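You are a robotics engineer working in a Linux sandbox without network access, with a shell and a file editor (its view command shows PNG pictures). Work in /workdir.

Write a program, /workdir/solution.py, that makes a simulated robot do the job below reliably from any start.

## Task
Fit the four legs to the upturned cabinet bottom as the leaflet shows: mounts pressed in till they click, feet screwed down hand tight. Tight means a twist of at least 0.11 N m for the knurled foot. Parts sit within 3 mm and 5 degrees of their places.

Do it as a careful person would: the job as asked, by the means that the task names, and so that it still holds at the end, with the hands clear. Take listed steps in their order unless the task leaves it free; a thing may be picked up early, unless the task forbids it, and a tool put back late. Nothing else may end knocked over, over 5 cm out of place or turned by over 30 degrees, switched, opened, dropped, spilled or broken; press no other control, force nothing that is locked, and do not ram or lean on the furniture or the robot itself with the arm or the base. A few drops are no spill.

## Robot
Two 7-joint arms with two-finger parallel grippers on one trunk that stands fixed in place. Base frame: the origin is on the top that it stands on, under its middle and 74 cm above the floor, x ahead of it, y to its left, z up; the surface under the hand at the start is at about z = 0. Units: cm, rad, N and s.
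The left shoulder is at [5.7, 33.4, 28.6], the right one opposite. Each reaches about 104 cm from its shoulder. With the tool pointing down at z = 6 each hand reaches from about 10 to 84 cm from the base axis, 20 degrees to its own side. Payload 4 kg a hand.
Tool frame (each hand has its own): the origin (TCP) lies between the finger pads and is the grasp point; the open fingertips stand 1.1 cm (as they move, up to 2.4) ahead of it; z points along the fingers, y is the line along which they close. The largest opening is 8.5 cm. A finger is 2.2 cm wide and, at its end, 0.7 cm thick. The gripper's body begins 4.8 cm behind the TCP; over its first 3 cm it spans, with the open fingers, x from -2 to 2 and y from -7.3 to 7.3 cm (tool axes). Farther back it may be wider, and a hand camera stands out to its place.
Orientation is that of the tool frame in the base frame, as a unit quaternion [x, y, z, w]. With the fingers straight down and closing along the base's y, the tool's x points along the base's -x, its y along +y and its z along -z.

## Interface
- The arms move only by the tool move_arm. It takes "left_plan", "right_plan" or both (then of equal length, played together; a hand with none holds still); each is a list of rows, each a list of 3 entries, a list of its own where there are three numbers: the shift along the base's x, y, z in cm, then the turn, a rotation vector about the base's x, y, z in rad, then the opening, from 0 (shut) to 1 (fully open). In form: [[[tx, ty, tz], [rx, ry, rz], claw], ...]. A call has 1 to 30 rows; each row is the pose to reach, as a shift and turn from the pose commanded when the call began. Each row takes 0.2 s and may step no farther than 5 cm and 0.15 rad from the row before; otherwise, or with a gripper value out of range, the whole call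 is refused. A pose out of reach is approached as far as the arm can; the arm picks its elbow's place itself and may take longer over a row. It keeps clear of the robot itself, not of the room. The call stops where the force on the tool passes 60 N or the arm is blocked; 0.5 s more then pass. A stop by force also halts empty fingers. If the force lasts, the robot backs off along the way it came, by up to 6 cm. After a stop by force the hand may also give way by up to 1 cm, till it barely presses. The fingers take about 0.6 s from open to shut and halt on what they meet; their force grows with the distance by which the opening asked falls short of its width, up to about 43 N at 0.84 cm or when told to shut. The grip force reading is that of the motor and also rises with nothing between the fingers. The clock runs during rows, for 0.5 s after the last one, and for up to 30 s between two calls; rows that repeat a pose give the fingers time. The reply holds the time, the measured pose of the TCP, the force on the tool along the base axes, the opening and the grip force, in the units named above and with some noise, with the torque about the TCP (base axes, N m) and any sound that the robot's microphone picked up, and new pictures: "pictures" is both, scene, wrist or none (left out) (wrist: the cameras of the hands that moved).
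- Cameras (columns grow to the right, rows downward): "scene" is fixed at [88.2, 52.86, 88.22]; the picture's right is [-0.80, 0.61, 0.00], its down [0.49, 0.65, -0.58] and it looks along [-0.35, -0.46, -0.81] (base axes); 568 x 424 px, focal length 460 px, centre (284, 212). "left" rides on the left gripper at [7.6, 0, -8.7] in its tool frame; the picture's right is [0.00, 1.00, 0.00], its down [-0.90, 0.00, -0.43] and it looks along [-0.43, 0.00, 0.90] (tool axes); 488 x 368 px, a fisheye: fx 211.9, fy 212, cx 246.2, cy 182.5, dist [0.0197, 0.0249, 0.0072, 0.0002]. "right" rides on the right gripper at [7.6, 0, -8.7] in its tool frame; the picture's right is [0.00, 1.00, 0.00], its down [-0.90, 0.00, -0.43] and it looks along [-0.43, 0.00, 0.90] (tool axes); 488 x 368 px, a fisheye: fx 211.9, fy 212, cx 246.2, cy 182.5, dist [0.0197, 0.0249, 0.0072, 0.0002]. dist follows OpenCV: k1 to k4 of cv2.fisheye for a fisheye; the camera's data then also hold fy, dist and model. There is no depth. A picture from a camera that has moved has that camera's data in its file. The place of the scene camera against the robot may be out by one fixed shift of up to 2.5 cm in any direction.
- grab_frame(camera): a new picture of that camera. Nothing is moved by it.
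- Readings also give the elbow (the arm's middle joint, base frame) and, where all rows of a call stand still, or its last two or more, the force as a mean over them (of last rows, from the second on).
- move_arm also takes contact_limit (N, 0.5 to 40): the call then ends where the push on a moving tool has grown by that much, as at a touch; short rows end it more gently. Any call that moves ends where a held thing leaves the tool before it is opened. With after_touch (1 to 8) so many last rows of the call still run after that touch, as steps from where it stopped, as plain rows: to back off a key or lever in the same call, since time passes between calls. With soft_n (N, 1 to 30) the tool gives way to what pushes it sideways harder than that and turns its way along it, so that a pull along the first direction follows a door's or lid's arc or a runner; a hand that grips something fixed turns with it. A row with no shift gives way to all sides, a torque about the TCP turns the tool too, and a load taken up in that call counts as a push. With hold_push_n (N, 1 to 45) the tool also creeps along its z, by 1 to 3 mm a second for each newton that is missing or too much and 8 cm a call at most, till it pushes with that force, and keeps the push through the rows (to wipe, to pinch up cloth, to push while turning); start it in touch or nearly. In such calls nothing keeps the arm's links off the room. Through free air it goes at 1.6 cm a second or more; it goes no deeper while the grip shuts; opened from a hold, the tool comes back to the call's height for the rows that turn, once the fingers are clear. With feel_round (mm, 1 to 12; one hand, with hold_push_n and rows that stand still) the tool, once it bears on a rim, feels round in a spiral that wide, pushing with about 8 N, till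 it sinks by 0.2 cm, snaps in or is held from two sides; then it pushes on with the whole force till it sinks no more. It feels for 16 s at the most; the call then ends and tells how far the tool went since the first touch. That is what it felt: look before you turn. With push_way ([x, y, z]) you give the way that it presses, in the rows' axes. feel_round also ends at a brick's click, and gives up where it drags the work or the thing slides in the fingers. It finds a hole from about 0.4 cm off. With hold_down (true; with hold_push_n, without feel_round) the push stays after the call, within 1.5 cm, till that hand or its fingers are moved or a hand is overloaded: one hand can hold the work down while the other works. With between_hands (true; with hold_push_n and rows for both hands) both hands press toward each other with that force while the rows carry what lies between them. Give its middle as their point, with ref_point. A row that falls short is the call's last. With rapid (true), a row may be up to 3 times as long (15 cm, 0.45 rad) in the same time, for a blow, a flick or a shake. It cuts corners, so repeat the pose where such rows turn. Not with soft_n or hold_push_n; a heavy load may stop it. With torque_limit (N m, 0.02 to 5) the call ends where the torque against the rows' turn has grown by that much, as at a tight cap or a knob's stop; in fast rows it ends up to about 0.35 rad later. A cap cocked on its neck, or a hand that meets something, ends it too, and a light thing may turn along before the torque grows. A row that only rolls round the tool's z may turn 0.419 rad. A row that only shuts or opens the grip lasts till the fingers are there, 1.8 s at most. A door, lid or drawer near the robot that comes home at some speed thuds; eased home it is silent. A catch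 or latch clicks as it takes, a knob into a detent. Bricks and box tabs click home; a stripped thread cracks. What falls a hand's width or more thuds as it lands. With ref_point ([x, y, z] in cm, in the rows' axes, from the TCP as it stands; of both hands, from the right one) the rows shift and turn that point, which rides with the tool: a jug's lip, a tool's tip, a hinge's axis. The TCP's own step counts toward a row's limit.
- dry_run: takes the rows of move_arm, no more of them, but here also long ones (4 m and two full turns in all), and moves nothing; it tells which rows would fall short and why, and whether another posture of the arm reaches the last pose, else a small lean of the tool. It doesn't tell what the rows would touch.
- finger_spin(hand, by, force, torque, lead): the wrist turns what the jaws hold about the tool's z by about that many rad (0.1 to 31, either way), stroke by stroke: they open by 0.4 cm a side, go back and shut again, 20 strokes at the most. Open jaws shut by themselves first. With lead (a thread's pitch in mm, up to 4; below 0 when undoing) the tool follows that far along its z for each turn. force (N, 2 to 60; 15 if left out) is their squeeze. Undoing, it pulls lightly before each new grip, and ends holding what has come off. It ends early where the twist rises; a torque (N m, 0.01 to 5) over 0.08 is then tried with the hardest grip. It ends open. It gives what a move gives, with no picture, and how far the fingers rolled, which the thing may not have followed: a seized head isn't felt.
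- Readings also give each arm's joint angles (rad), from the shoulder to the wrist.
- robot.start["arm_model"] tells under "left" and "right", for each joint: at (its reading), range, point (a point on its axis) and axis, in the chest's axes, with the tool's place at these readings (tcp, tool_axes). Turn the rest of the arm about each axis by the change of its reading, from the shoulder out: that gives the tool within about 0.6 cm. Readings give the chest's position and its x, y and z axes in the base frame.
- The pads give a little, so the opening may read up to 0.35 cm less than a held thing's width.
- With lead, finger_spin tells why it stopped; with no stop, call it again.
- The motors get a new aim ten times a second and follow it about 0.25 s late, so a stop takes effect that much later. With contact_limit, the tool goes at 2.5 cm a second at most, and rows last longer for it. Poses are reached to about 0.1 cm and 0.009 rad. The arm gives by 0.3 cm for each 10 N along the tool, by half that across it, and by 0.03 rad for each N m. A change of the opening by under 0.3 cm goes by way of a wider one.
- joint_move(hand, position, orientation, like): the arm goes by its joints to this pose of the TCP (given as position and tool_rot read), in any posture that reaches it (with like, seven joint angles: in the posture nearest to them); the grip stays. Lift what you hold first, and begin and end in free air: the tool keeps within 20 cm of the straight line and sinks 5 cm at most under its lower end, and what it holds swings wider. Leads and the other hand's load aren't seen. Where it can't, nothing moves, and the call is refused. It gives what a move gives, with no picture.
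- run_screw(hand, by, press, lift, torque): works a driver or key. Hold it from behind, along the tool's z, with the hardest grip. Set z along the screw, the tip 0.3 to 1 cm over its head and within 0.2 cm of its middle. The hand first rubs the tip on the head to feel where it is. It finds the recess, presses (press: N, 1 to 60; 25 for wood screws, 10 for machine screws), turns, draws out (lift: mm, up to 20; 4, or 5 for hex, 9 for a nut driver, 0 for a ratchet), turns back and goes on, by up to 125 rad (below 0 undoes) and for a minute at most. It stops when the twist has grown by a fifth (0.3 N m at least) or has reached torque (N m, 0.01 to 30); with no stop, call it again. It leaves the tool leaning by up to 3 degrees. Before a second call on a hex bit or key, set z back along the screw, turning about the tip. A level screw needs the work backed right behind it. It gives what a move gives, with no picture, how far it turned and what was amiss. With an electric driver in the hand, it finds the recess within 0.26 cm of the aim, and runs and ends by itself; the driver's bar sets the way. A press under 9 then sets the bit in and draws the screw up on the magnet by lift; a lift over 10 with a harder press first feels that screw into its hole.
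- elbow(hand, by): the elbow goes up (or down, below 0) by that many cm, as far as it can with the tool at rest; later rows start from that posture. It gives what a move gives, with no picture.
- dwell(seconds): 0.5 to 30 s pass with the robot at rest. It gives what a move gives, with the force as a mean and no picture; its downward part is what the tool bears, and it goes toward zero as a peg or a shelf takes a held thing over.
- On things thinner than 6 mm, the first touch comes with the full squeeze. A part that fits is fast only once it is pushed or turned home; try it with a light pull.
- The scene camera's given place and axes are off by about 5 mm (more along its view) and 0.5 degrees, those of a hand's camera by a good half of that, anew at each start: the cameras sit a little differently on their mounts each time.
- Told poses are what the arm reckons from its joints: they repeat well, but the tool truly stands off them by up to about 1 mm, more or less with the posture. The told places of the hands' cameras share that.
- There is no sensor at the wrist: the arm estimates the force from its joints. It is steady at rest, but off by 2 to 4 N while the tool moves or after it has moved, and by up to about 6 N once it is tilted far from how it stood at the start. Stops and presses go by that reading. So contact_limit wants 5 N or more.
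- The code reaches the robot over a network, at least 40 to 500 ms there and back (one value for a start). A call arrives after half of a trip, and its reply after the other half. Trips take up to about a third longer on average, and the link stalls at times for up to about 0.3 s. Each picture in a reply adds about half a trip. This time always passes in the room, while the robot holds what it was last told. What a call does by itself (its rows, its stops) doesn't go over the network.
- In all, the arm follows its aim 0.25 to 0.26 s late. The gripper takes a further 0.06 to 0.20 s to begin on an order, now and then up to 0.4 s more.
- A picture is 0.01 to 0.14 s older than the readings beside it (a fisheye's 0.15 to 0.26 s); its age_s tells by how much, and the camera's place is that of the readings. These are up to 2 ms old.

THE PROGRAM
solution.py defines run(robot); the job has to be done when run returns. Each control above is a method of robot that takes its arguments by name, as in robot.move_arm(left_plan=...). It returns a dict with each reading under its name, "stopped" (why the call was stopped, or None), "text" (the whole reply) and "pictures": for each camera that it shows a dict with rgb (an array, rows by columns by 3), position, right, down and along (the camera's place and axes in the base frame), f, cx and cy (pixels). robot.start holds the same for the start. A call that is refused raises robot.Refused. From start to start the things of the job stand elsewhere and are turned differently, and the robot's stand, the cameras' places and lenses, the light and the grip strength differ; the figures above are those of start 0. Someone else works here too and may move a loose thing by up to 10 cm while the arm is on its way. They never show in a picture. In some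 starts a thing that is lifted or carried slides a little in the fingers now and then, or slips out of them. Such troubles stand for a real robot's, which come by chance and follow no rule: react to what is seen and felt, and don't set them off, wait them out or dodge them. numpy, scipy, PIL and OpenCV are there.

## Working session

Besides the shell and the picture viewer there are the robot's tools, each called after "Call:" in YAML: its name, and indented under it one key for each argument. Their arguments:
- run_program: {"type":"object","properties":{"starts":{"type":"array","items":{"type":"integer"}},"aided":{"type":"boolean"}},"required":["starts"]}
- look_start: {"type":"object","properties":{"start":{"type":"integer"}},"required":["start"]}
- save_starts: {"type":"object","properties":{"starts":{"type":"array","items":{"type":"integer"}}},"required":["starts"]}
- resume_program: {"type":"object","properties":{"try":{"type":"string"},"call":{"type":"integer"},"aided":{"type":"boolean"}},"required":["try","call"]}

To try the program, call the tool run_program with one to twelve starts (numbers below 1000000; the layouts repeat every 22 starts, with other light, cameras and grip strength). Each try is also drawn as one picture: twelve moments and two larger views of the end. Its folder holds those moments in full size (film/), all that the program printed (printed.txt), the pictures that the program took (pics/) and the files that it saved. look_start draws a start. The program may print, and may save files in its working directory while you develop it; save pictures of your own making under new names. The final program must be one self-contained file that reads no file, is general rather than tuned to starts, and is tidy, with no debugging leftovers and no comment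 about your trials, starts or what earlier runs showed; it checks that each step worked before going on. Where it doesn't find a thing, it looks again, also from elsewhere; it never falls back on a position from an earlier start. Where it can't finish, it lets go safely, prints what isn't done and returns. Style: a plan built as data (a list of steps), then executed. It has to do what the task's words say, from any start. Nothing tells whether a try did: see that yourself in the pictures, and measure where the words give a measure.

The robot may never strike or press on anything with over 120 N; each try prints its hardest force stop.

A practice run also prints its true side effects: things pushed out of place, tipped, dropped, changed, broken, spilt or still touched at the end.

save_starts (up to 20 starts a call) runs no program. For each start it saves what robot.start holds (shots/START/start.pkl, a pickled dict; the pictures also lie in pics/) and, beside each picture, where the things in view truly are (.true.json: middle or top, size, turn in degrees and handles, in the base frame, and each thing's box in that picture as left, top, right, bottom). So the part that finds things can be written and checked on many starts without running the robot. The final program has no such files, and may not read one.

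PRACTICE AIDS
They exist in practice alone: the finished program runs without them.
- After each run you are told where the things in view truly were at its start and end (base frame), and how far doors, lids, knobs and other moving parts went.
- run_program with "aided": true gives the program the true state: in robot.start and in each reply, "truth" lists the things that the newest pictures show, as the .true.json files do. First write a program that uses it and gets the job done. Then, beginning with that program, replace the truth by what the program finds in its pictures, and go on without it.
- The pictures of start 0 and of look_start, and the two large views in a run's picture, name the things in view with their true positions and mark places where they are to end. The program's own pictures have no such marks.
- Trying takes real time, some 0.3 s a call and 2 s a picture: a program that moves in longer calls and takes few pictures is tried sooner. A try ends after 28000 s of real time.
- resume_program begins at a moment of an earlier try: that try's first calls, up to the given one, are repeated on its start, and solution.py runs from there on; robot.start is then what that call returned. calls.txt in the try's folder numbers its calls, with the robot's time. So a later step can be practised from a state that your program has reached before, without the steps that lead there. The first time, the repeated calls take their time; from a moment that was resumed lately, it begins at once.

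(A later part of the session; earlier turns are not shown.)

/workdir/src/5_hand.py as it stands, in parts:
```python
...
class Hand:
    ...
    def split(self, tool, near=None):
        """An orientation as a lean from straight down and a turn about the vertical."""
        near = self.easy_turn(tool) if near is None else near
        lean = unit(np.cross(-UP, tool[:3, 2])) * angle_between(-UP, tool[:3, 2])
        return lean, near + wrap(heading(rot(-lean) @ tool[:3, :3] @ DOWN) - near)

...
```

```bash
cd /workdir; sed -i 's/| tw .*"; grep -E/| strokes $(grep -c TWIST $d\/log.txt)"; grep -E/' dev/sum.sh; cat dev/sum.sh; bash dev/sum.sh 024 170; python dev/t13.py 024 | awk '{printf "%s ", $8}'
```

```text
#!/bin/bash
# short digest of a batch
for d in runs/$1_*; do echo "== $d $(tail -1 $d/log.txt | sed 's/ \+/ /g') | strokes $(grep -c TWIST $d/log.txt)"; grep -E "TROUBLE|CRASH|NOCARRY|UNWOUND|MISSED|INPLACE False|heard: (pop|thud|crack)|LATCH|via stand|moved ([1-9]|0\.[6-9])" $d/log.txt | sed 's/ \+/ /g' | cut -c1-${2:-150} | awk '{k=$3" "$4" "$5" "$6" "$7" "$8; if (k!=p) print; p=k}'; done
== runs/024_start22 2045.4 #768 END real 1973 cpu 102 | strokes 59
 74.1 #47 UNWOUND left [0.38, -0.024, 0.36, 1.581, 0.009, 1.58, 0.283]
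 296.3 #152 move_arm {} [55.88, -7.94, 15.3] F [-1.7, 1.0, 0.1] Mz 0.02 op 0.0 ['heard: thud', 'stopped in row 12 (right hand): the held thing left the tool; the commande
 296.3 #152 TROUBLE the mount slipped out of the right hand q 0.85 v34
 526.8 #269 MISSED leg search False proud 1.74 None
 940.3 #415 TROUBLE the foot is no longer where it was q 0.07 v78
1953.5 #725 move_arm {'torque_limit': 0.2} [43.92, 14.19, 13.89] F [-0.2, 0.4, 1.6] Mz 0.13 op 5.27 ['heard: pop', 'stopped in row 24 (left hand): the torque grew by the 
1956.7 #727 LATCH_AGAIN
== runs/024_start225 3128.9 #1187 END real 2956 cpu 643 | strokes 37
 529.3 #259 move_arm {} [51.81, -20.06, 17.33] F [0.4, 2.6, -0.2] Mz 0.01 op 0.0 ['heard: thud', 'stopped in row 17 (right hand): the held thing left the tool; the comman
 529.3 #259 TROUBLE the foot slipped out of the right hand q 0.88 v53
 535.8 #261 move_arm {} [53.05, -7.21, 24.95] F [0.0, 0.9, 2.0] Mz -0.11 op 8.51 ['heard: thud, thud']
 702.7 #331 TROUBLE the foot is no longer where it was q 0.07 v75
 846.8 #391 PICK right 0 via stand foot [ 31.75 -46.08 4.55] yaw 5.9 tilt 179.4 | err [0.05 0.02 2.55] yaw 0.0 tilt 179.4
 854.9 #395 TROUBLE the fingers missed the foot q 0.87 v93
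1032.9 #471 PICK left 0 via stand foot [49.96 25.1 3. ] yaw -5.8 tilt 178.3 | err [0.06 0.1 0.1 ] yaw -0.0 tilt -1.7
1634.9 #631 move_arm {'torque_limit': 0.2} [62.18, 4.3, 14.11] F [-0.2, 1.0, 1.4] Mz 0.02 op 5.24 ['heard: pop', 'stopped in row 26 (left hand): the torque grew by the am
1638.2 #633 LATCH_AGAIN
1688.1 #653 move_arm {'torque_limit': 0.2} [62.2, 4.32, 14.22] F [-0.6, 1.1, 0.4] Mz 0.03 op 5.37 ['heard: pop', 'stopped in row 22 (left hand): the torque grew by the am
1691.4 #655 LATCH_AGAIN
1706.1 #660 move_arm {'torque_limit': 0.2} [62.22, 4.2, 14.25] F [-0.9, 0.6, 1.9] Mz 0.11 op 5.39 ['heard: pop', 'stopped in row 22 (left hand): the torque grew by the am
1709.5 #662 LATCH_AGAIN
1735.4 #671 move_arm {'torque_limit': 0.2} [62.26, 4.06, 14.32] F [-1.6, 0.0, 2.1] Mz 0.05 op 5.39 ['heard: pop', 'stopped in row 21 (left hand): the torque grew by the a
1738.9 #673 LATCH_AGAIN
1909.0 #732 PICK right 2 via stand foot [ 31.76 -46.06 4.58] yaw 4.8 tilt 178.8 | err [0.06 0.04 2.58] yaw 0.0 tilt 178.8
1917.0 #736 TROUBLE the fingers missed the foot q 0.74 v133
2115.6 #808 PICK right 2 via stand foot [ 31.78 -46.06 4.59] yaw 6.4 tilt 178.6 | err [0.08 0.04 2.59] yaw 0.0 tilt 178.6
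2124.0 #812 TROUBLE the fingers missed the foot q 0.84 v155
2139.3 #817 UNWOUND right [-0.222, -0.005, -0.201, 1.569, -0.003, 1.58, 0.316]
2329.3 #886 PICK right 2 via stand foot [ 31.76 -46.06 4.61] yaw 6.3 tilt 178.6 | err [0.06 0.04 2.61] yaw -0.0 tilt 178.6
2330.5 #887 TROUBLE the foot is no longer where it was q 0.40 v177
2523.9 #957 PICK right 2 via stand foot [ 31.79 -46.05 4.6 ] yaw 6.2 tilt 178.7 | err [0.09 0.05 2.6 ] yaw 0.0 tilt 178.7
2525.1 #958 TROUBLE the foot is no longer where it was q 0.34 v199
2715.1 #1028 PICK right 2 via stand foot [ 31.78 -46.05 4.57] yaw 6.3 tilt 178.9 | err [0.08 0.05 2.57] yaw -0.0 tilt 178.9
2723.2 #1032 TROUBLE the fingers missed the foot q 0.78 v221
2909.9 #1103 PICK right 2 via stand foot [ 31.78 -46.06 4.57] yaw 6.5 tilt 178.9 | err [0.08 0.04 2.57] yaw -0.0 tilt 178.9
2918.2 #1107 TROUBLE the fingers missed the foot q 0.78 v243
3110.4 #1179 PICK right 2 via stand foot [ 31.77 -46.06 4.58] yaw 4.6 tilt 178.7 | err [0.07 0.04 2.58] yaw 0.0 tilt 178.7
3118.3 #1183 TROUBLE the fingers missed the foot q 0.85 v265
== runs/024_start227 1762.0 #634 END real 1766 cpu 54 | strokes 61
 413.8 #216 v46 load moved 1.85 [0. 0. 0.] op 3.28 q 0.65 leg [50.53 5.12 10.82] yaw 0.3 tilt 0.6 | err [-0.17 0.02 -0.08] yaw 0.3 tilt 0.6
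== runs/024_start228 1452.1 #581 END real 1516 cpu 51 | strokes 47
== runs/024_start229  608.0 #323 END real 751 cpu 51 | strokes 0
 204.8 #112 v29 load moved 0.70 [ 0. 0. -0.] op 4.0 q 0.93 mount [49.65 -1.93 11.94] yaw 90.3 tilt 0.0 | err [-0.05 0.07 0.14] yaw 0.3 tilt 0.0
 328.9 #180 MISSED leg search False proud 1.87 None
 358.7 #188 MISSED leg search True proud 2.08 None
 414.1 #216 MISSED leg search False proud 1.76 None
 552.9 #287 MISSED foot search False proud 0.42 None
 556.7 #289 TROUBLE the leg is not where it was q 0.18 v59
 563.8 #293 TROUBLE the right arm fell short q 0.18 v59
== runs/024_start230 1617.0 #591 END real 1637 cpu 51 | strokes 50
== runs/024_start232 2166.0 #853 END real 2070 cpu 118 | strokes 54
 187.5 #104 PICK right 1 via stand mount [ 73.59 -33.11 2.15] yaw 83.7 tilt 101.7 | err [ 0.09 0.09 -0.25] yaw -0.3 tilt -0.3
 259.5 #142 v35 load moved 0.82 [-0. -0. -0.] op 4.0 q 0.93 mount [49.63 -6.8 11.89] yaw 90.1 tilt 0.5 | err [0.03 0.1 0.09] yaw 0.1 tilt 0.5
 374.3 #206 v44 load moved 2.04 [13. 4. 53.] op 3.29 q 0.69 leg [49.98 -3.85 11.02] yaw 52.5 tilt 13.1 | err [-0.72 0.85 -0.28] yaw -36.5 tilt 12.1
 385.3 #212 MISSED leg search False proud 1.87 None
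 416.0 #220 MISSED leg search True proud 1.87 None
 445.7 #228 MISSED leg search True proud 2.01 None
 475.1 #236 MISSED leg search True proud 1.94 None
 478.1 #237 TROUBLE the leg does not go in q 0.97 v48
 624.9 #314 v68 load moved 0.64 [-0. 1. 3.] op 3.29 q 0.59 leg [50.75 -9.25 12.06] yaw 93.6 tilt 1.1 | err [-0.05 0.05 -0.14] yaw 3.6 tilt 0.1
 636.5 #321 MISSED leg search False proud 1.79 None
 684.6 #345 v73 load moved 0.76 [ 1. -0. 1.] op 3.29 q 0.62 leg [50.67 -4.47 11.96] yaw 91.5 tilt 0.7 | err [-0.03 0.13 -0.04] yaw 1.5 tilt 0.7
 694.8 #351 MISSED leg search False proud 1.84 None
1726.9 #697 TROUBLE the foot slipped out of the left hand q 0.94 v103
1849.2 #754 PICK left 3 via stand foot [51.28 18.89 3.6 ] yaw 6.3 tilt 163.1 | err [0.08 0.09 0. ] yaw 0.0 tilt 1.1
1919.8 #789 v128 load moved 0.60 [-3. 1. 18.] op 5.22 q 0.92 foot [50.37 -4.15 16.59] yaw -102.1 tilt 2.6 | err [0.07 0.05 0.09] yaw 0.0 tilt -0.4
== runs/024_start233 2775.5 #1209 END real 2668 cpu 124 | strokes 137
 309.9 #189 MISSED leg search False proud 2.57 None
 331.1 #197 MISSED leg search True proud 0.54 None
 342.4 #204 MISSED leg search True proud 0.48 None
 353.7 #211 MISSED leg search True proud 0.51 None
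 356.6 #212 TROUBLE the leg does not go in q 0.97 v46
 484.9 #287 v66 load moved 1.16 [ 0. -0. 89.] op 3.28 q 0.68 leg [49.74 -2.87 11.44] yaw 179.1 tilt 0.6 | err [ 0.04 0.03 -0.06] yaw -0.9 tilt 0.6
 521.7 #310 v70 load moved 1.39 [ 0. 0. -2.] op 3.28 q 0.75 leg [51.97 1.12 11.24] yaw -1.4 tilt 0.6 | err [-0.03 0.12 -0.06] yaw -1.4 tilt -0.4
1204.1 #543 move_arm {'torque_limit': 0.2} [62.19, 9.36, 13.99] F [-2.1, -1.3, 0.6] Mz 0.14 op 5.41 ['heard: pop', 'stopped in row 26 (left hand): the torque grew by the 
1206.7 #545 LATCH_AGAIN
1217.7 #549 move_arm {'torque_limit': 0.2} [62.19, 9.35, 14.03] F [-0.6, -2.5, 0.3] Mz 0.09 op 5.41 ['heard: pop', 'stopped in row 21 (left hand): the torque grew by the 
1220.4 #551 LATCH_AGAIN
1742.2 #707 move_arm {'torque_limit': 0.2} [43.91, 9.22, 13.69] F [1.0, -3.2, -0.2] Mz 0.02 op 5.31 ['heard: pop', 'stopped in row 24 (left hand): the torque grew by the 
1744.9 #709 LATCH_AGAIN
2073.6 #856 TROUBLE the foot does not come tight q 0.77 v103
== runs/024_start234 1527.8 #624 END real 1543 cpu 48 | strokes 50
 217.0 #139 MISSED mount search False proud 1.05 None
 235.2 #151 PICK right 3 via stand mount [ 69. -38.18 2.26] yaw 92.5 tilt 103.6 | err [ 0.1 -0.08 -0.14] yaw 0.5 tilt -0.4
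== runs/024_start237 3031.5 #1593 END real 2835 cpu 624 | strokes 0
 138.8 #88 TROUBLE the fingers missed the mount q 0.90 v25
 388.4 #234 move_arm {} [58.33, 14.86, 18.64] F [0.3, -0.2, -1.3] Mz -0.03 op 0.0 ['heard: thud, thud', 'stopped in row 7 (left hand): the held thing left the tool; the c
 388.4 #234 TROUBLE the leg slipped out of the left hand q 0.84 v55
 848.5 #482 TROUBLE no loose leg is to be seen that a hand can take q 0.85 v123
== runs/024_start239 3372.8 #1618 END real 3124 cpu 471 | strokes 34
 180.8 #111 v29 load moved 1.00 [-0. 0. -0.] op 4.0 q 0.92 mount [49.68 2.97 11.71] yaw 90.3 tilt 0.3 | err [-0.12 -0.03 0.01] yaw 0.3 tilt 0.3
 292.6 #179 MISSED leg search False proud 1.85 None
 327.1 #200 v43 load moved 1.16 [-0. -2. 0.] op 3.28 q 0.69 leg [52.05 6.13 11.42] yaw 90.3 tilt 1.8 | err [-0.05 0.03 0.02] yaw 0.3 tilt 0.8
1223.1 #501 PICK left 3 via stand foot [34.57 29.91 1.79] yaw -93.8 tilt 58.5 | err [-0.03 0.01 -0.11] yaw -0.0 tilt -1.5
1236.4 #508 TROUBLE the foot slipped out of the left hand q 0.77 v72
1598.3 #694 TROUBLE no loose foot is to be seen that a hand can take q 0.16 v127
== runs/024_start240 1766.7 #646 END real 1804 cpu 50 | strokes 61
 293.5 #159 MISSED mount search False proud 1.31 None
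 343.8 #187 MISSED leg search False proud 1.66 None
0.0 -1.0 -5.0 1.0 1.0 0.0 -1.0 0.0 -1.0 0.0 0.0 0.0 2.0 -1.0 0.0 -2.0 2.0 -2.0 0.0 -2.0 1.0 -1.0 0.0 2.0 -1.0 0.0 1.0 -1.0 0.0 1.0 0.0 -5.0 1.0 -1.0 1.0 1.0 0.0 
```

```bash
cd /workdir; for d in runs/016_start112 runs/020_start112 runs/016_start104 runs/020_start104; do echo == $d; grep -E "PICK|load moved|TROUBLE" $d/log.txt | awk '/PICK/{printf "\n%s %s %s %s:", $1,$4,$6,$7; next} /load moved/{printf " %s", $6; next} {printf " [%s %s %s %s]", $4,$5,$6,$7}'; echo; done; grep -n "def pick" -A22 dev/src_v2/7_job.py; bash dev/sum.sh 016 | grep -E "==|moved" | cut -c1-70
```

```text
== runs/016_start112

124.3 right direct mount: 0.13 0.07
156.4 right direct mount: 0.11 0.04
187.4 right direct mount: 0.05 0.03
217.9 right direct mount: 0.45 0.31
256.2 left direct leg: 2.46 1.60
286.0 left direct leg: 0.06 0.05
318.2 left direct leg: 0.08 0.14 [there is no way] [there is no way] [there is no way] [there is no way] [there is no way] [there is no way]
== runs/020_start112

132.7 right direct mount: 0.02 0.05
164.8 right direct mount: 0.43 0.06
197.2 right direct mount: [the mount slipped out]
309.0 right direct mount: 0.04 0.03
340.2 right direct mount: 0.07 0.02
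376.6 left direct leg: 0.13 0.09
408.5 left direct leg: [the leg slipped out]
518.7 left direct leg: 0.08 0.04
552.4 left via stand: 0.10
606.5 right via stand: 0.07
662.7 right direct leg: 0.28 0.14
696.3 left direct leg: 0.11 0.03
732.1 right direct foot: 0.09 0.05
901.6 left direct foot: 0.08 0.04
1078.2 right direct foot: 0.09 0.04
1246.4 left direct foot: 0.14 0.06
== runs/016_start104

142.3 right direct mount: 0.46 0.03
179.1 right direct mount: 0.13 0.06
218.2 right direct mount: 0.14 0.04
255.8 right direct mount: 0.20 0.07
302.3 left direct leg: [there is no way] 0.09 [the left hand has] [the left hand has] [the left hand has] [the left hand has] [the left hand has] [the left hand has]
== runs/020_start104

147.1 right direct mount: 0.15 0.02
184.6 right direct mount: 0.09 0.04
222.5 right direct mount: 0.11 0.04
260.1 right direct mount: 0.06 0.03
306.0 left direct leg: 0.16
367.0 right direct leg: 0.31 0.10
406.9 left direct leg: 0.03 0.07
446.9 left direct leg: 0.09
507.9 right direct leg: 0.32 0.12
547.5 left direct leg: 0.22 0.10
591.3 right direct foot: 0.08 0.09
779.7 left direct foot: 0.13 0.02
962.0 right direct foot: 0.11 0.05
1142.6 left direct foot: 0.06 0.03
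194:    def pick(self, hand, part, grip):
195-        """Make sure that the part is still there, grip it and lift it."""
196-        kind, view, others = part.kind, hand.look(), self.bench.parts([part])
197-        there = refine(kind, part.frame, [view], others=others, slack=(0.1, 0.1, 0.1, 0.05, 0.05, 0.3))
198-        if there.quality < LIKELY or distance(there.frame, part.frame) > 0.7:
199-            raise Trouble(f'the {kind.name} is no longer where it was')
200-        frame = matched(polish(there, [view, *part.views[:3]], others).frame, part.frame)
201-        tool = frame @ grip
202-        hand.move(backed(tool, STAND_OFF))
203-        if hand.feel(tool, 10) and distance(hand.tool, tool) > 0.3:
204-            raise Trouble(f'the fingers met something on the way to the {kind.name}')
205-        hand.set_fingers(0)
206-        if abs(hand.width - kind.width) > 0.45:
207-            raise Trouble(f'the fingers missed the {kind.name}')
208-        self.bench.loose.remove(part)
209-        hand.load = Part(kind, np.linalg.inv(grip))
210-        hand.move(shifted(hand.tool, 4 * UP), step=1.0)
211-
212-    def let_go(self, hand):
213-        hand.load = None
214-        hand.set_fingers(hand.width + FINGER_ROOM)
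215-        hand.move(backed(hand.tool, STAND_OFF), step=1.5)
216-        hand.move(shifted(hand.tool, 2 * UP))
== runs/016_start100 1291.3 #476 END real 1199 cpu 27 | strokes 9
== runs/016_start102  973.5 #379 END real 896 cpu 30 | strokes 5
== runs/016_start103 1173.8 #439 END real 1148 cpu 30 | strokes 9
 306.2 #198 v46 load moved 1.38 [-0. -2. -0.] op 3.28 q 0.74 leg [49.5
 371.0 #240 v54 load moved 1.08 [ 1. -0. -1.] op 3.28 q 0.71 leg [50.4
== runs/016_start104  333.8 #194 END real 370 cpu 26 | strokes 0
== runs/016_start105 1321.9 #489 END real 1251 cpu 31 | strokes 18
== runs/016_start106  817.3 #522 END real 846 cpu 105 | strokes 0
== runs/016_start107 1502.3 #589 END real 1415 cpu 57 | strokes 18
== runs/016_start108 1486.3 #632 END real 1470 cpu 68 | strokes 15
== runs/016_start109 1254.0 #465 END real 1205 cpu 35 | strokes 13
== runs/016_start110 1425.4 #492 END real 1344 cpu 33 | strokes 22
== runs/016_start112  767.4 #506 END real 766 cpu 78 | strokes 0
 268.3 #176 v42 load moved 2.46 [ 12. -14. 8.] op 3.29 q 0.61 leg [49.
 270.8 #178 v43 load moved 1.60 [-12. 14. -7.] op 3.29 q 0.21 leg [57.
== runs/016_start113 1115.7 #425 END real 1074 cpu 33 | strokes 3
```

```bash
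cd /workdir; awk '$1>368 && $1<392' runs/024_start237/log.txt | cut -c1-250; echo; awk '$1>512 && $1<715' runs/024_start225/log.txt | cut -c1-220 | grep -v "st leg"; echo; awk '$1>1220 && $1<1400' runs/024_start239/log.txt | cut -c1-260
```

```text
 377.7 #227 PICK left 0 direct leg [64.21 21.48  5.14] yaw -177.3 tilt 0.5 | err [-0.09 -0.12 -0.06] yaw -1.3 tilt 0.5
 382.4 #230      move_arm {'contact_limit': 10} [64.02, 21.51, 8.48] F [-0.9, -0.2, 1.7] Mz 0.12 op 4.93 []
 386.4 #232      move_arm {'contact_limit': 20} [64.05, 21.56, 12.47] F [0.2, -0.3, -0.5] Mz -0.07 op 3.28 []
 386.4 #232   picked lean 8 turn 2.9 op 3.28 load [-0.28  0.    3.33] pitch 8 q [0.321, 0.737, 0.229, 1.405, -0.204, 0.88, 0.175]
 388.4 #234      move_arm {} [58.33, 14.86, 18.64] F [0.3, -0.2, -1.3] Mz -0.03 op 0.0 ['heard: thud, thud', 'stopped in row 7 (left hand): the held thing left the tool; the commanded pose is now the measured one']
 388.4 #234 TROUBLE the leg slipped out of the left hand q 0.84 v55
 388.4 #234 RECOVER
 388.4 #234 SURVEY

 513.5 #252 PICK right 0 direct foot [ 30.98 -33.09   1.93] yaw -4.6 tilt 2.4 | err [ 0.08  0.01 -0.07] yaw -0.0 tilt 2.4
 519.7 #255      move_arm {'contact_limit': 10} [30.95, -33.12, 4.37] F [2.7, 3.7, 2.4] Mz -0.06 op 6.93 []
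 524.5 #257      move_arm {'contact_limit': 20} [31.03, -33.16, 8.31] F [1.3, 2.7, -0.9] Mz -0.11 op 5.37 []
 524.5 #257   picked lean 6 turn -3.5 op 5.37 load [0.18 0.   2.35] pitch 8 q [-0.098, 0.37, -0.047, 2.354, -0.044, 0.511, -0.253]
 529.3 #259      move_arm {} [51.81, -20.06, 17.33] F [0.4, 2.6, -0.2] Mz 0.01 op 0.0 ['heard: thud', 'stopped in row 17 (right hand): the held thing left the tool; the commanded pose is now the measured one']
 529.3 #259 TROUBLE the foot slipped out of the right hand q 0.88 v53
 529.3 #259 RECOVER
 529.3 #259 SURVEY
 535.8 #261      move_arm {} [53.05, -7.21, 24.95] F [0.0, 0.9, 2.0] Mz -0.11 op 8.51 ['heard: thud, thud']
 537.0 #262 panel q 0.67 [53.2 -6.9  2.7] 0.0
 623.2 #312 leaflet q 0.48
 623.2 #312 STOCK views (55, 70) panel [52.99 -6.89  2.73] leaflet [23.69 -4.39] spots [[31.0, -53.0], [49.0, -53.0], [53.0, -53.0], [16.0, -53.0], [45.0, -53.0], [39.0, -53.0], [26.0, -26.0], [35.0, -54.0], [55.0, -53.0
 623.2 #312     st foot [ 31.79 -46.08   1.92] yaw 131.0 tilt 2.6 | err [ 0.09  0.02 -0.08] yaw 0.0 tilt 2.6 q 0.84
 623.2 #312     st foot [41.68 24.    3.05] yaw -67.0 tilt 6.4 | err [0.08 0.1  0.05] yaw -0.0 tilt 1.4 q 0.92
 623.2 #312     st foot [55.84 22.01  2.95] yaw 20.5 tilt 2.2 | err [0.04 0.11 0.05] yaw 0.0 tilt 2.2 q 0.90
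 681.3 #326 closer views (71, 74) panel [52.99 -6.89  2.73] leaflet [23.69 -4.39] spots [[29.0, -54.0], [38.0, -54.0], [23.0, -54.0], [34.0, -54.0], [25.0, -54.0], [32.0, -54.0], [37.0, -54.0]]
 681.3 #326     st foot [ 31.8  -46.11   1.98] yaw 136.9 tilt 2.8 | err [ 0.1  -0.01 -0.02] yaw 0.0 tilt 2.8 q 0.88
 681.3 #326     st foot [ 31.77 -46.07   4.58] yaw 6.6 tilt 178.9 | err [0.07 0.03 2.58] yaw 0.0 tilt 178.9 q 0.83
 701.5 #330 PICK left 0 direct foot [55.84 22.01  2.95] yaw 20.5 tilt 2.2 | err [ 5.64  0.71 -1.25] yaw -0.0 tilt -116.8
 702.7 #331 TROUBLE the foot is no longer where it was q 0.07 v75
 702.7 #331 RECOVER
 706.2 #332      move_arm {'contact_limit': 20} [55.09, 25.08, 14.85] F [0.2, 0.2, -0.4] Mz -0.3 op 6.93 []
 706.2 #332 SURVEY

1223.1 #501 PICK left 3 via stand foot [34.57 29.91  1.79] yaw -93.8 tilt 58.5 | err [-0.03  0.01 -0.11] yaw -0.0 tilt -1.5
1228.1 #504      move_arm {'contact_limit': 10} [33.44, 29.95, 3.58] F [-0.3, 0.5, -1.1] Mz 0.11 op 6.97 []
1232.1 #506      move_arm {'contact_limit': 20} [33.49, 29.93, 7.55] F [-0.6, -0.5, -1.7] Mz 0.12 op 5.32 []
1232.1 #506   picked lean 6 turn -0.2 op 5.32 load [-1.06 -0.    1.81] pitch 55 q [-0.122, 0.408, -0.422, 2.414, 0.724, 0.396, 2.405]
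1232.1 #506 PUT_DOWN
1236.4 #508      move_arm {} [52.86, 23.15, 14.75] F [1.6, 0.4, -1.6] Mz 0.12 op 0.0 ['stopped in row 18 (left hand): the held thing left the tool; the commanded pose is now the measured one']
1236.4 #508 TROUBLE the foot slipped out of the left hand q 0.77 v72
1236.4 #508 RECOVER
1240.6 #510      move_arm {'contact_limit': 20} [51.57, 23.5, 19.65] F [1.3, -1.0, -1.5] Mz 0.07 op 1.6 []
1240.6 #510 SURVEY
1252.8 #515 panel q 0.60 [53.2  3.   2.7] 1.5
1316.8 #565 leaflet q 0.40
1316.8 #565 STOCK views (74, 89) panel [52.97  3.04  2.67] leaflet [20.97 -2.26] spots [[31.0, -44.0], [49.0, -43.0], [16.0, -43.0], [53.0, -43.0], [46.0, -43.0], [50.0, 22.0], [38.0, -44.0], [17.0, -40.0], [27.0, -44.0], [19.0, -44.0], [42.0, -44.0], [34.0, -
1366.5 #579 closer views (90, 93) panel [52.97  3.04  2.67] leaflet [20.97 -2.26] spots [[31.0, -44.0], [26.0, -44.0], [38.0, -44.0], [23.0, -44.0], [35.0, -44.0], [24.0, -44.0], [33.0, -44.0], [29.0, -44.0]]
1396.2 #592 closer views (94, 97) panel [52.97  3.04  2.67] leaflet [20.97 -2.26] spots [[45.0, -44.0], [50.0, -44.0], [42.0, -44.0], [53.0, -44.0], [47.0, -44.0], [43.0, -44.0], [55.0, -44.0]]
```

View /workdir/runs/024_start239/film.png

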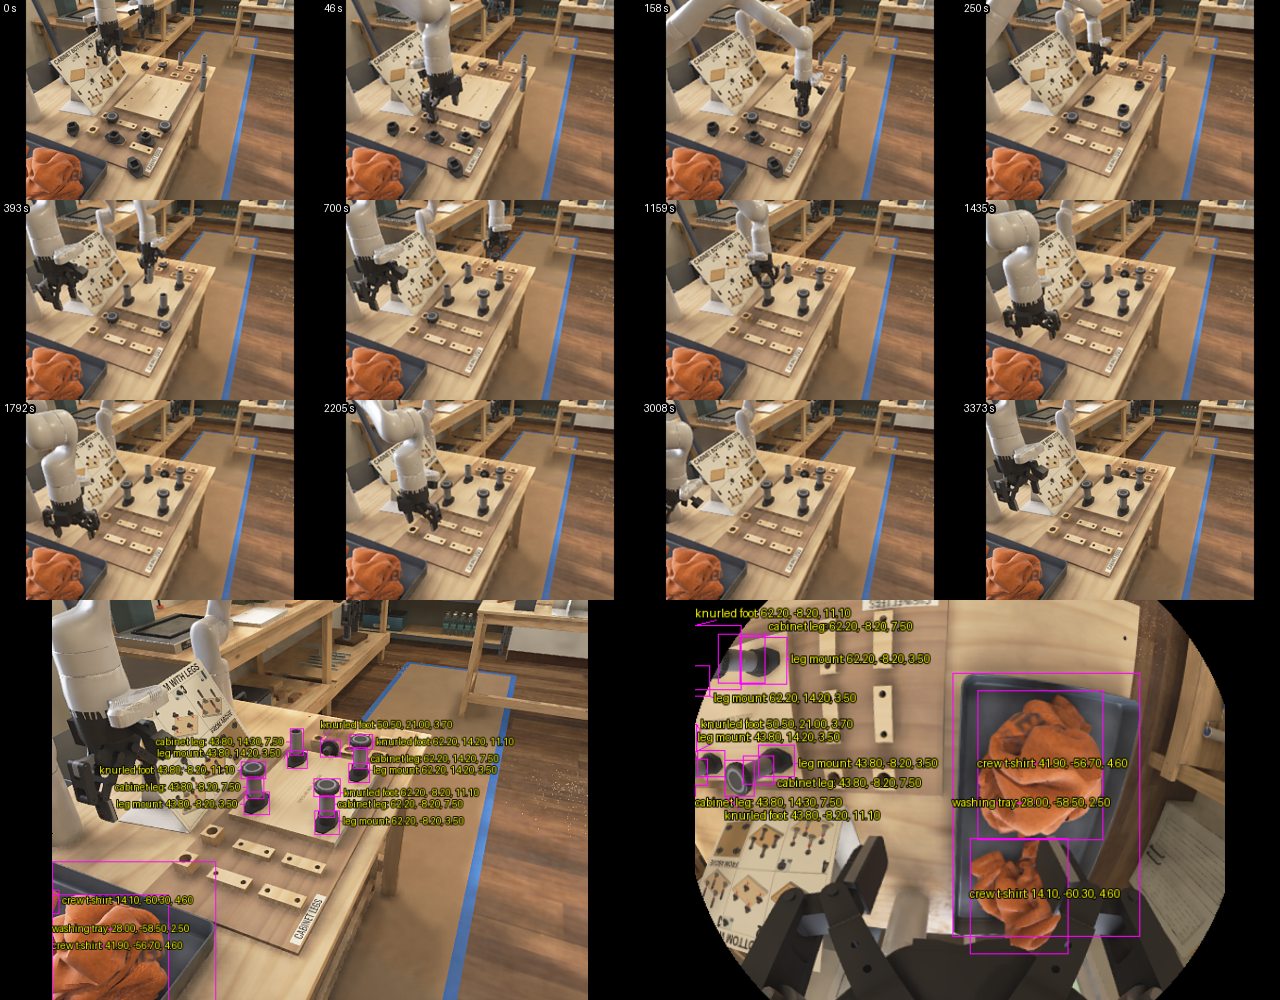

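```bash
cd /workdir; awk '$1>530 && $1<585' runs/024_start229/log.txt | cut -c1-300; echo; awk '$1>125 && $1<142' runs/024_start237/log.txt | cut -c1-250;  echo; awk '$1>285 && $1<358' runs/024_start233/log.txt | cut -c1-200; grep -h -E "PRESSED|MISSED" runs/02[04]_*/log.txt | awk '{k=$3" "$4" "$6; a[k]=a[k]" "$8} END{for(k in a) print k, a[k]}' | python -c "
import sys,numpy as np
for l in sys.stdin:
    w=l.split(); v=np.array(w[3:],float); print(w[:3],len(v),np.percentile(v,[0,5,50,95,100]).round(2))"
```

```text
 532.3 #275      move_arm {'contact_limit': 10} [46.68, -43.95, 5.55] F [-0.8, 0.7, 1.0] Mz 0.24 op 6.93 []
 536.9 #277      move_arm {'contact_limit': 20} [46.71, -43.94, 9.57] F [0.3, 1.3, -1.9] Mz -0.16 op 5.25 []
 536.9 #277   picked lean 1 turn -2.2 op 5.25 load [-0.   -0.    2.36] pitch 0 q [-0.309, 0.541, -0.044, 1.908, 0.007, 0.681, 1.248]
 542.0 #280   v57 load moved 0.08 [1. 0. 0.] op 5.25 q 0.89 foot [50.2  -3.53 16.44] yaw 151.1 tilt 0.7 | err [-0.   -0.03  0.24] yaw -0.0 tilt -0.3
 545.3 #282   v58 load moved 0.04 [ 0. -0.  2.] op 5.25 q 0.88 foot [ 56.59 -16.43  16.56] yaw 152.0 tilt 0.7 | err [ 0.09 -0.03  0.26] yaw -0.0 tilt -0.3
 545.3 #282   v58 base q 0.76 leg [ 62.2  -13.16   7.32] yaw -179.9 tilt 0.0 | err [-0.    0.04 -0.18] yaw -0.9 tilt 0.0
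 552.9 #287      move_arm {'contact_limit': 8} [62.23, -13.11, 15.41] F [-0.7, 1.8, 1.1] Mz 0.26 op 5.25 ["stopped in row 8 (right hand): the force on the tool changed by as much as was asked; the commanded pose now lies on the row's line, as far along as the tool got"]
 552.9 #287   MISSED foot search False proud 0.42 None
 556.7 #289   v59 load moved 0.04 [-0.  0.  1.] op 5.25 q 0.88 foot [ 56.54 -16.45  16.44] yaw 152.6 tilt 0.5 | err [0.04 0.05 0.24] yaw 0.0 tilt -0.5
 556.7 #289 TROUBLE the leg is not where it was q 0.18 v59
 556.7 #289 RECOVER
 560.6 #291      move_arm {'contact_limit': 20} [56.52, -16.45, 21.93] F [0.6, 0.7, -2.0] Mz -0.13 op 5.25 []
 560.6 #291 PUT_DOWN
 563.8 #293 TROUBLE the right arm fell short q 0.18 v59
 563.8 #293 RECOVER
 567.4 #295      move_arm {'contact_limit': 20} [53.06, 6.17, 13.95] F [0.9, 0.9, -2.5] Mz -0.1 op 5.19 []
 567.4 #295 PUT_DOWN
 569.4 #297 TROUBLE the right arm fell short q 0.18 v59
 569.4 #297 RECOVER
 573.0 #299      move_arm {'contact_limit': 20} [53.02, 6.13, 13.95] F [0.6, 1.5, -2.2] Mz 0.04 op 5.19 []
 573.0 #299 PUT_DOWN
 575.0 #301 TROUBLE the right arm fell short q 0.18 v59
 575.0 #301 RECOVER
 578.6 #303      move_arm {'contact_limit': 20} [52.97, 6.07, 13.88] F [-0.4, 0.8, -2.8] Mz 0.01 op 5.19 []
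 578.6 #303 PUT_DOWN
 580.5 #305 TROUBLE the right arm fell short q 0.18 v59
 580.5 #305 RECOVER
 584.4 #307      move_arm {'contact_limit': 20} [53.1, 6.14, 14.06] F [-1.5, 1.5, -2.1] Mz -0.06 op 5.19 []
 584.4 #307 PUT_DOWN

 132.4 #84 PICK right 0 direct mount [ 46.7  -27.98   3.04] yaw 104.8 tilt 0.4 | err [-0.1   0.02 -0.06] yaw -0.2 tilt 0.4
 137.2 #87      move_arm {'contact_limit': 10} [46.69, -28.01, 5.47] F [0.3, 0.1, 0.6] Mz -0.07 op 5.6 []
 138.8 #88 TROUBLE the fingers missed the mount q 0.90 v25
 138.8 #88 RECOVER

 287.5 #174 PICK right 0 direct leg [72.17  4.66  4.18] yaw -165.3 tilt 0.4 | err [-0.13  0.06 -0.12] yaw -0.3 tilt 0.4
 292.4 #177      move_arm {'contact_limit': 10} [71.89, 4.48, 7.39] F [0.8, -0.2, 1.1] Mz -0.02 op 4.96 []
 296.5 #179      move_arm {'contact_limit': 20} [71.92, 4.48, 11.44] F [0.5, -0.2, 1.9] Mz -0.06 op 3.28 []
 296.5 #179   picked lean 16 turn -2.6 op 3.28 load [-0.55  0.    3.28] pitch 16 q [0.499, 1.068, -0.047, 0.752, 0.044, 1.044, -0.012]
 300.6 #182   v42 load moved 0.27 [ 0. -0. -2.] op 3.28 q 0.57 leg [49.85 -2.83 12.91] yaw 178.2 tilt 0.8 | err [0.05 0.07 0.11] yaw -1.8 tilt 0.8
 303.9 #184   v43 load moved 0.28 [-0. -0. -2.] op 3.28 q 0.66 leg [ 56.1  -14.91  13.08] yaw 176.2 tilt 0.7 | err [ 0.1  -0.01  0.38] yaw -3.8 tilt 0.7
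 303.9 #184   v43 base q 0.96 mount [ 62.27 -13.18   3.4 ] yaw -90.2 tilt 0.0 | err [ 0.07  0.02 -0.1 ] yaw -0.2 tilt 0.0
 309.9 #189      move_arm {'contact_limit': 8} [61.75, -13.32, 12.68] F [1.2, -0.4, 2.5] Mz -0.12 op 3.28 ["stopped in row 5 (right hand): the force on the tool changed by as much as was asked; the co
 309.9 #189   MISSED leg search False proud 2.57 None
 313.1 #191   v44 load moved 0.22 [-1.  1. -0.] op 3.28 q 0.71 leg [ 56.13 -14.93  12.75] yaw 176.3 tilt 1.1 | err [ 0.13 -0.03  0.45] yaw -4.7 tilt -0.9
 313.1 #191   v44 base q 0.96 mount [ 62.27 -13.19   3.4 ] yaw -90.2 tilt 0.0 | err [ 0.07  0.01 -0.1 ] yaw -0.2 tilt 0.0
 319.3 #196      move_arm {'contact_limit': 8} [61.88, -13.23, 12.7] F [1.3, 1.1, 2.4] Mz -0.01 op 3.28 ["stopped in row 5 (right hand): the force on the tool changed by as much as was asked; the comm
 331.1 #197      move_arm {'hold_push_n': 10, 'feel_round': 3, 'push_way': [0, 0, -1]} [61.67, -13.24, 10.87] F [1.9, -1.7, 4.2] Mz 0.06 op 3.28 ['the right tool went since the first touch: [-0.22, 0.
 331.1 #197   MISSED leg search True proud 0.54 None
 334.7 #199   v45 load moved 0.04 [-0.  1.  3.] op 3.28 q 0.68 leg [ 56.11 -14.93  12.81] yaw 178.3 tilt 1.6 | err [0.11 0.07 0.41] yaw -1.7 tilt -0.4
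 334.7 #199   v45 base q 0.96 mount [ 62.27 -13.17   3.4 ] yaw -90.1 tilt 0.0 | err [ 0.07  0.03 -0.1 ] yaw -0.1 tilt 0.0
 342.4 #204      move_arm {'contact_limit': 8} [61.92, -13.2, 10.84] F [2.1, 1.8, 2.3] Mz -0.13 op 3.28 ["stopped in row 13 (right hand): the force on the tool changed by as much as was asked; the com
 342.4 #204   MISSED leg search True proud 0.48 None
 346.1 #206   v46 load moved 0.03 [ 0.  0. -1.] op 3.28 q 0.67 leg [ 55.99 -14.92  12.78] yaw 177.6 tilt 1.8 | err [ 0.09 -0.02  0.38] yaw -2.4 tilt -0.2
 346.1 #206   v46 base q 0.97 mount [ 62.26 -13.19   3.4 ] yaw -90.2 tilt 0.0 | err [ 0.06  0.01 -0.1 ] yaw -0.2 tilt 0.0
 353.7 #211      move_arm {'contact_limit': 8} [61.97, -13.22, 10.85] F [1.1, -0.6, 3.1] Mz -0.02 op 3.28 ["stopped in row 13 (right hand): the force on the tool changed by as much as was asked; the c
 353.7 #211   MISSED leg search True proud 0.51 None
 356.6 #212 TROUBLE the leg does not go in q 0.97 v46
 356.6 #212 RECOVER
['PRESSED', 'foot', 'False'] 77 [-0.06 -0.    0.15  0.25  0.33]
['MISSED', 'mount', 'False'] 6 [0.86 0.87 1.02 1.25 1.31]
['PRESSED', 'mount', 'True'] 6 [-0.17 -0.16 -0.04  0.16  0.2 ]
['PRESSED', 'leg', 'True'] 10 [-0.08 -0.08 -0.05  0.22  0.39]
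['PRESSED', 'mount', 'False'] 82 [-0.18 -0.13  0.04  0.26  0.49]
['MISSED', 'foot', 'False'] 1 [0.42 0.42 0.42 0.42 0.42]
['MISSED', 'leg', 'False'] 12 [1.65 1.66 1.84 2.46 2.57]
['MISSED', 'leg', 'True'] 8 [0.48 0.49 1.88 2.06 2.08]
['PRESSED', 'leg', 'False'] 77 [-0.12 -0.05  0.08  0.15  0.39]
```

```bash
cd /workdir; for s in 22 233 228 240; do grep -E "TWIST|SCREW|finger_spin|heard: pop" runs/024_start$s/log.txt | awk '/SCREW/{printf "\n"; next} /finger_spin/{printf "S "; next} /pop/{printf "POP "; next} {printf "%d/%d ", $5*1000, $4*100}'; echo; done | cut -c1-420
```

```text
S S 84/14 82/17 43/16 21/15 17/13 13/13 64/20 13/24 18/24 20/20 18/23 20/18 18/17 
S S 80/16 78/19 82/22 73/14 65/18 22/14 38/15 18/13 20/17 24/19 26/19 18/16 22/19 22/28 20/15 20/23 20/19 22/16 14/14 
S S 86/11 78/17 29/20 17/15 10/20 13/17 13/13 10/10 
S S 78/13 67/17 81/20 44/17 20/23 20/24 22/20 22/15 20/19 22/26 POP 50/24 24/28 24/21 22/19 16/12 20/26 22/21 20/16 18/15 

S S 82/17 79/26 25/17 52/15 69/19 21/16 16/12 21/27 13/20 18/28 18/17 
S S 80/14 81/15 89/19 33/9 18/21 22/21 21/17 16/16 23/24 22/18 21/23 26/30 21/19 19/24 20/24 23/28 26/35 POP 47/42 POP 36/42 27/26 24/13 17/25 21/22 14/13 20/13 20/24 
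S S 87/16 82/5 33/9 81/15 28/21 23/20 13/9 11/10 18/25 17/19 
S S 83/21 78/12 84/22 POP 42/32 38/33 36/33 32/34 26/24 24/32 28/28 26/28 28/32 32/27 24/39 29/33 25/33 29/28 27/31 31/43 30/35 34/30 28/32 26/18 23/25 28/23 23/10 17/15 13/23 29/27 21/21 25/32 30/26 28/31 31/44 33/31 26/27 28/21 29/30 30/31 28/24 
38/21 31/27 29/22 25/24 25/34 26/23 23/26 23/27 26/20 27/22 24/23 24/31 23/28 26/26 28/24 24/31 33/25 21/24 18/19 23/22 25/21 23/24 20/19 24/17 18/23 31/37 33/38 33/32 30/30 27/36 23/33 26/31 26/23 19/18 25/26 16/19 21/18 21/26 22/19 20/21 
24/30 31/24 25/19 25/27 23/18 13/14 25/23 22/32 20/19 14/13 

S S 86/9 77/22 53/13 58/18 23/25 20/23 20/18 21/15 16/9 26/32 21/23 21/23 14/20 
S S 87/13 41/10 61/13 27/12 12/10 85/19 52/21 16/14 12/16 10/12 14/18 20/22 14/13 
S S 84/19 78/19 30/9 17/10 23/15 82/26 24/23 14/16 13/10 20/24 23/25 24/16 
S S 85/15 79/22 82/19 32/21 14/15 20/18 18/28 16/13 18/24 

S S 87/16 89/13 30/17 16/15 79/10 16/19 20/21 11/12 14/11 14/7 16/18 
S S 79/15 80/14 85/14 85/15 28/23 30/27 30/23 22/25 24/22 16/19 18/15 20/19 22/21 22/25 22/15 14/11 
S S 47/10 85/19 76/19 78/12 27/20 20/18 21/26 20/25 18/19 20/18 14/8 
S S 78/14 18/11 57/6 83/28 58/18 14/15 30/24 22/15 20/19 22/25 20/20 22/20 24/32 24/20 26/19 24/28 26/27 20/22 22/14 22/19 20/16 20/19 14/8 
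```

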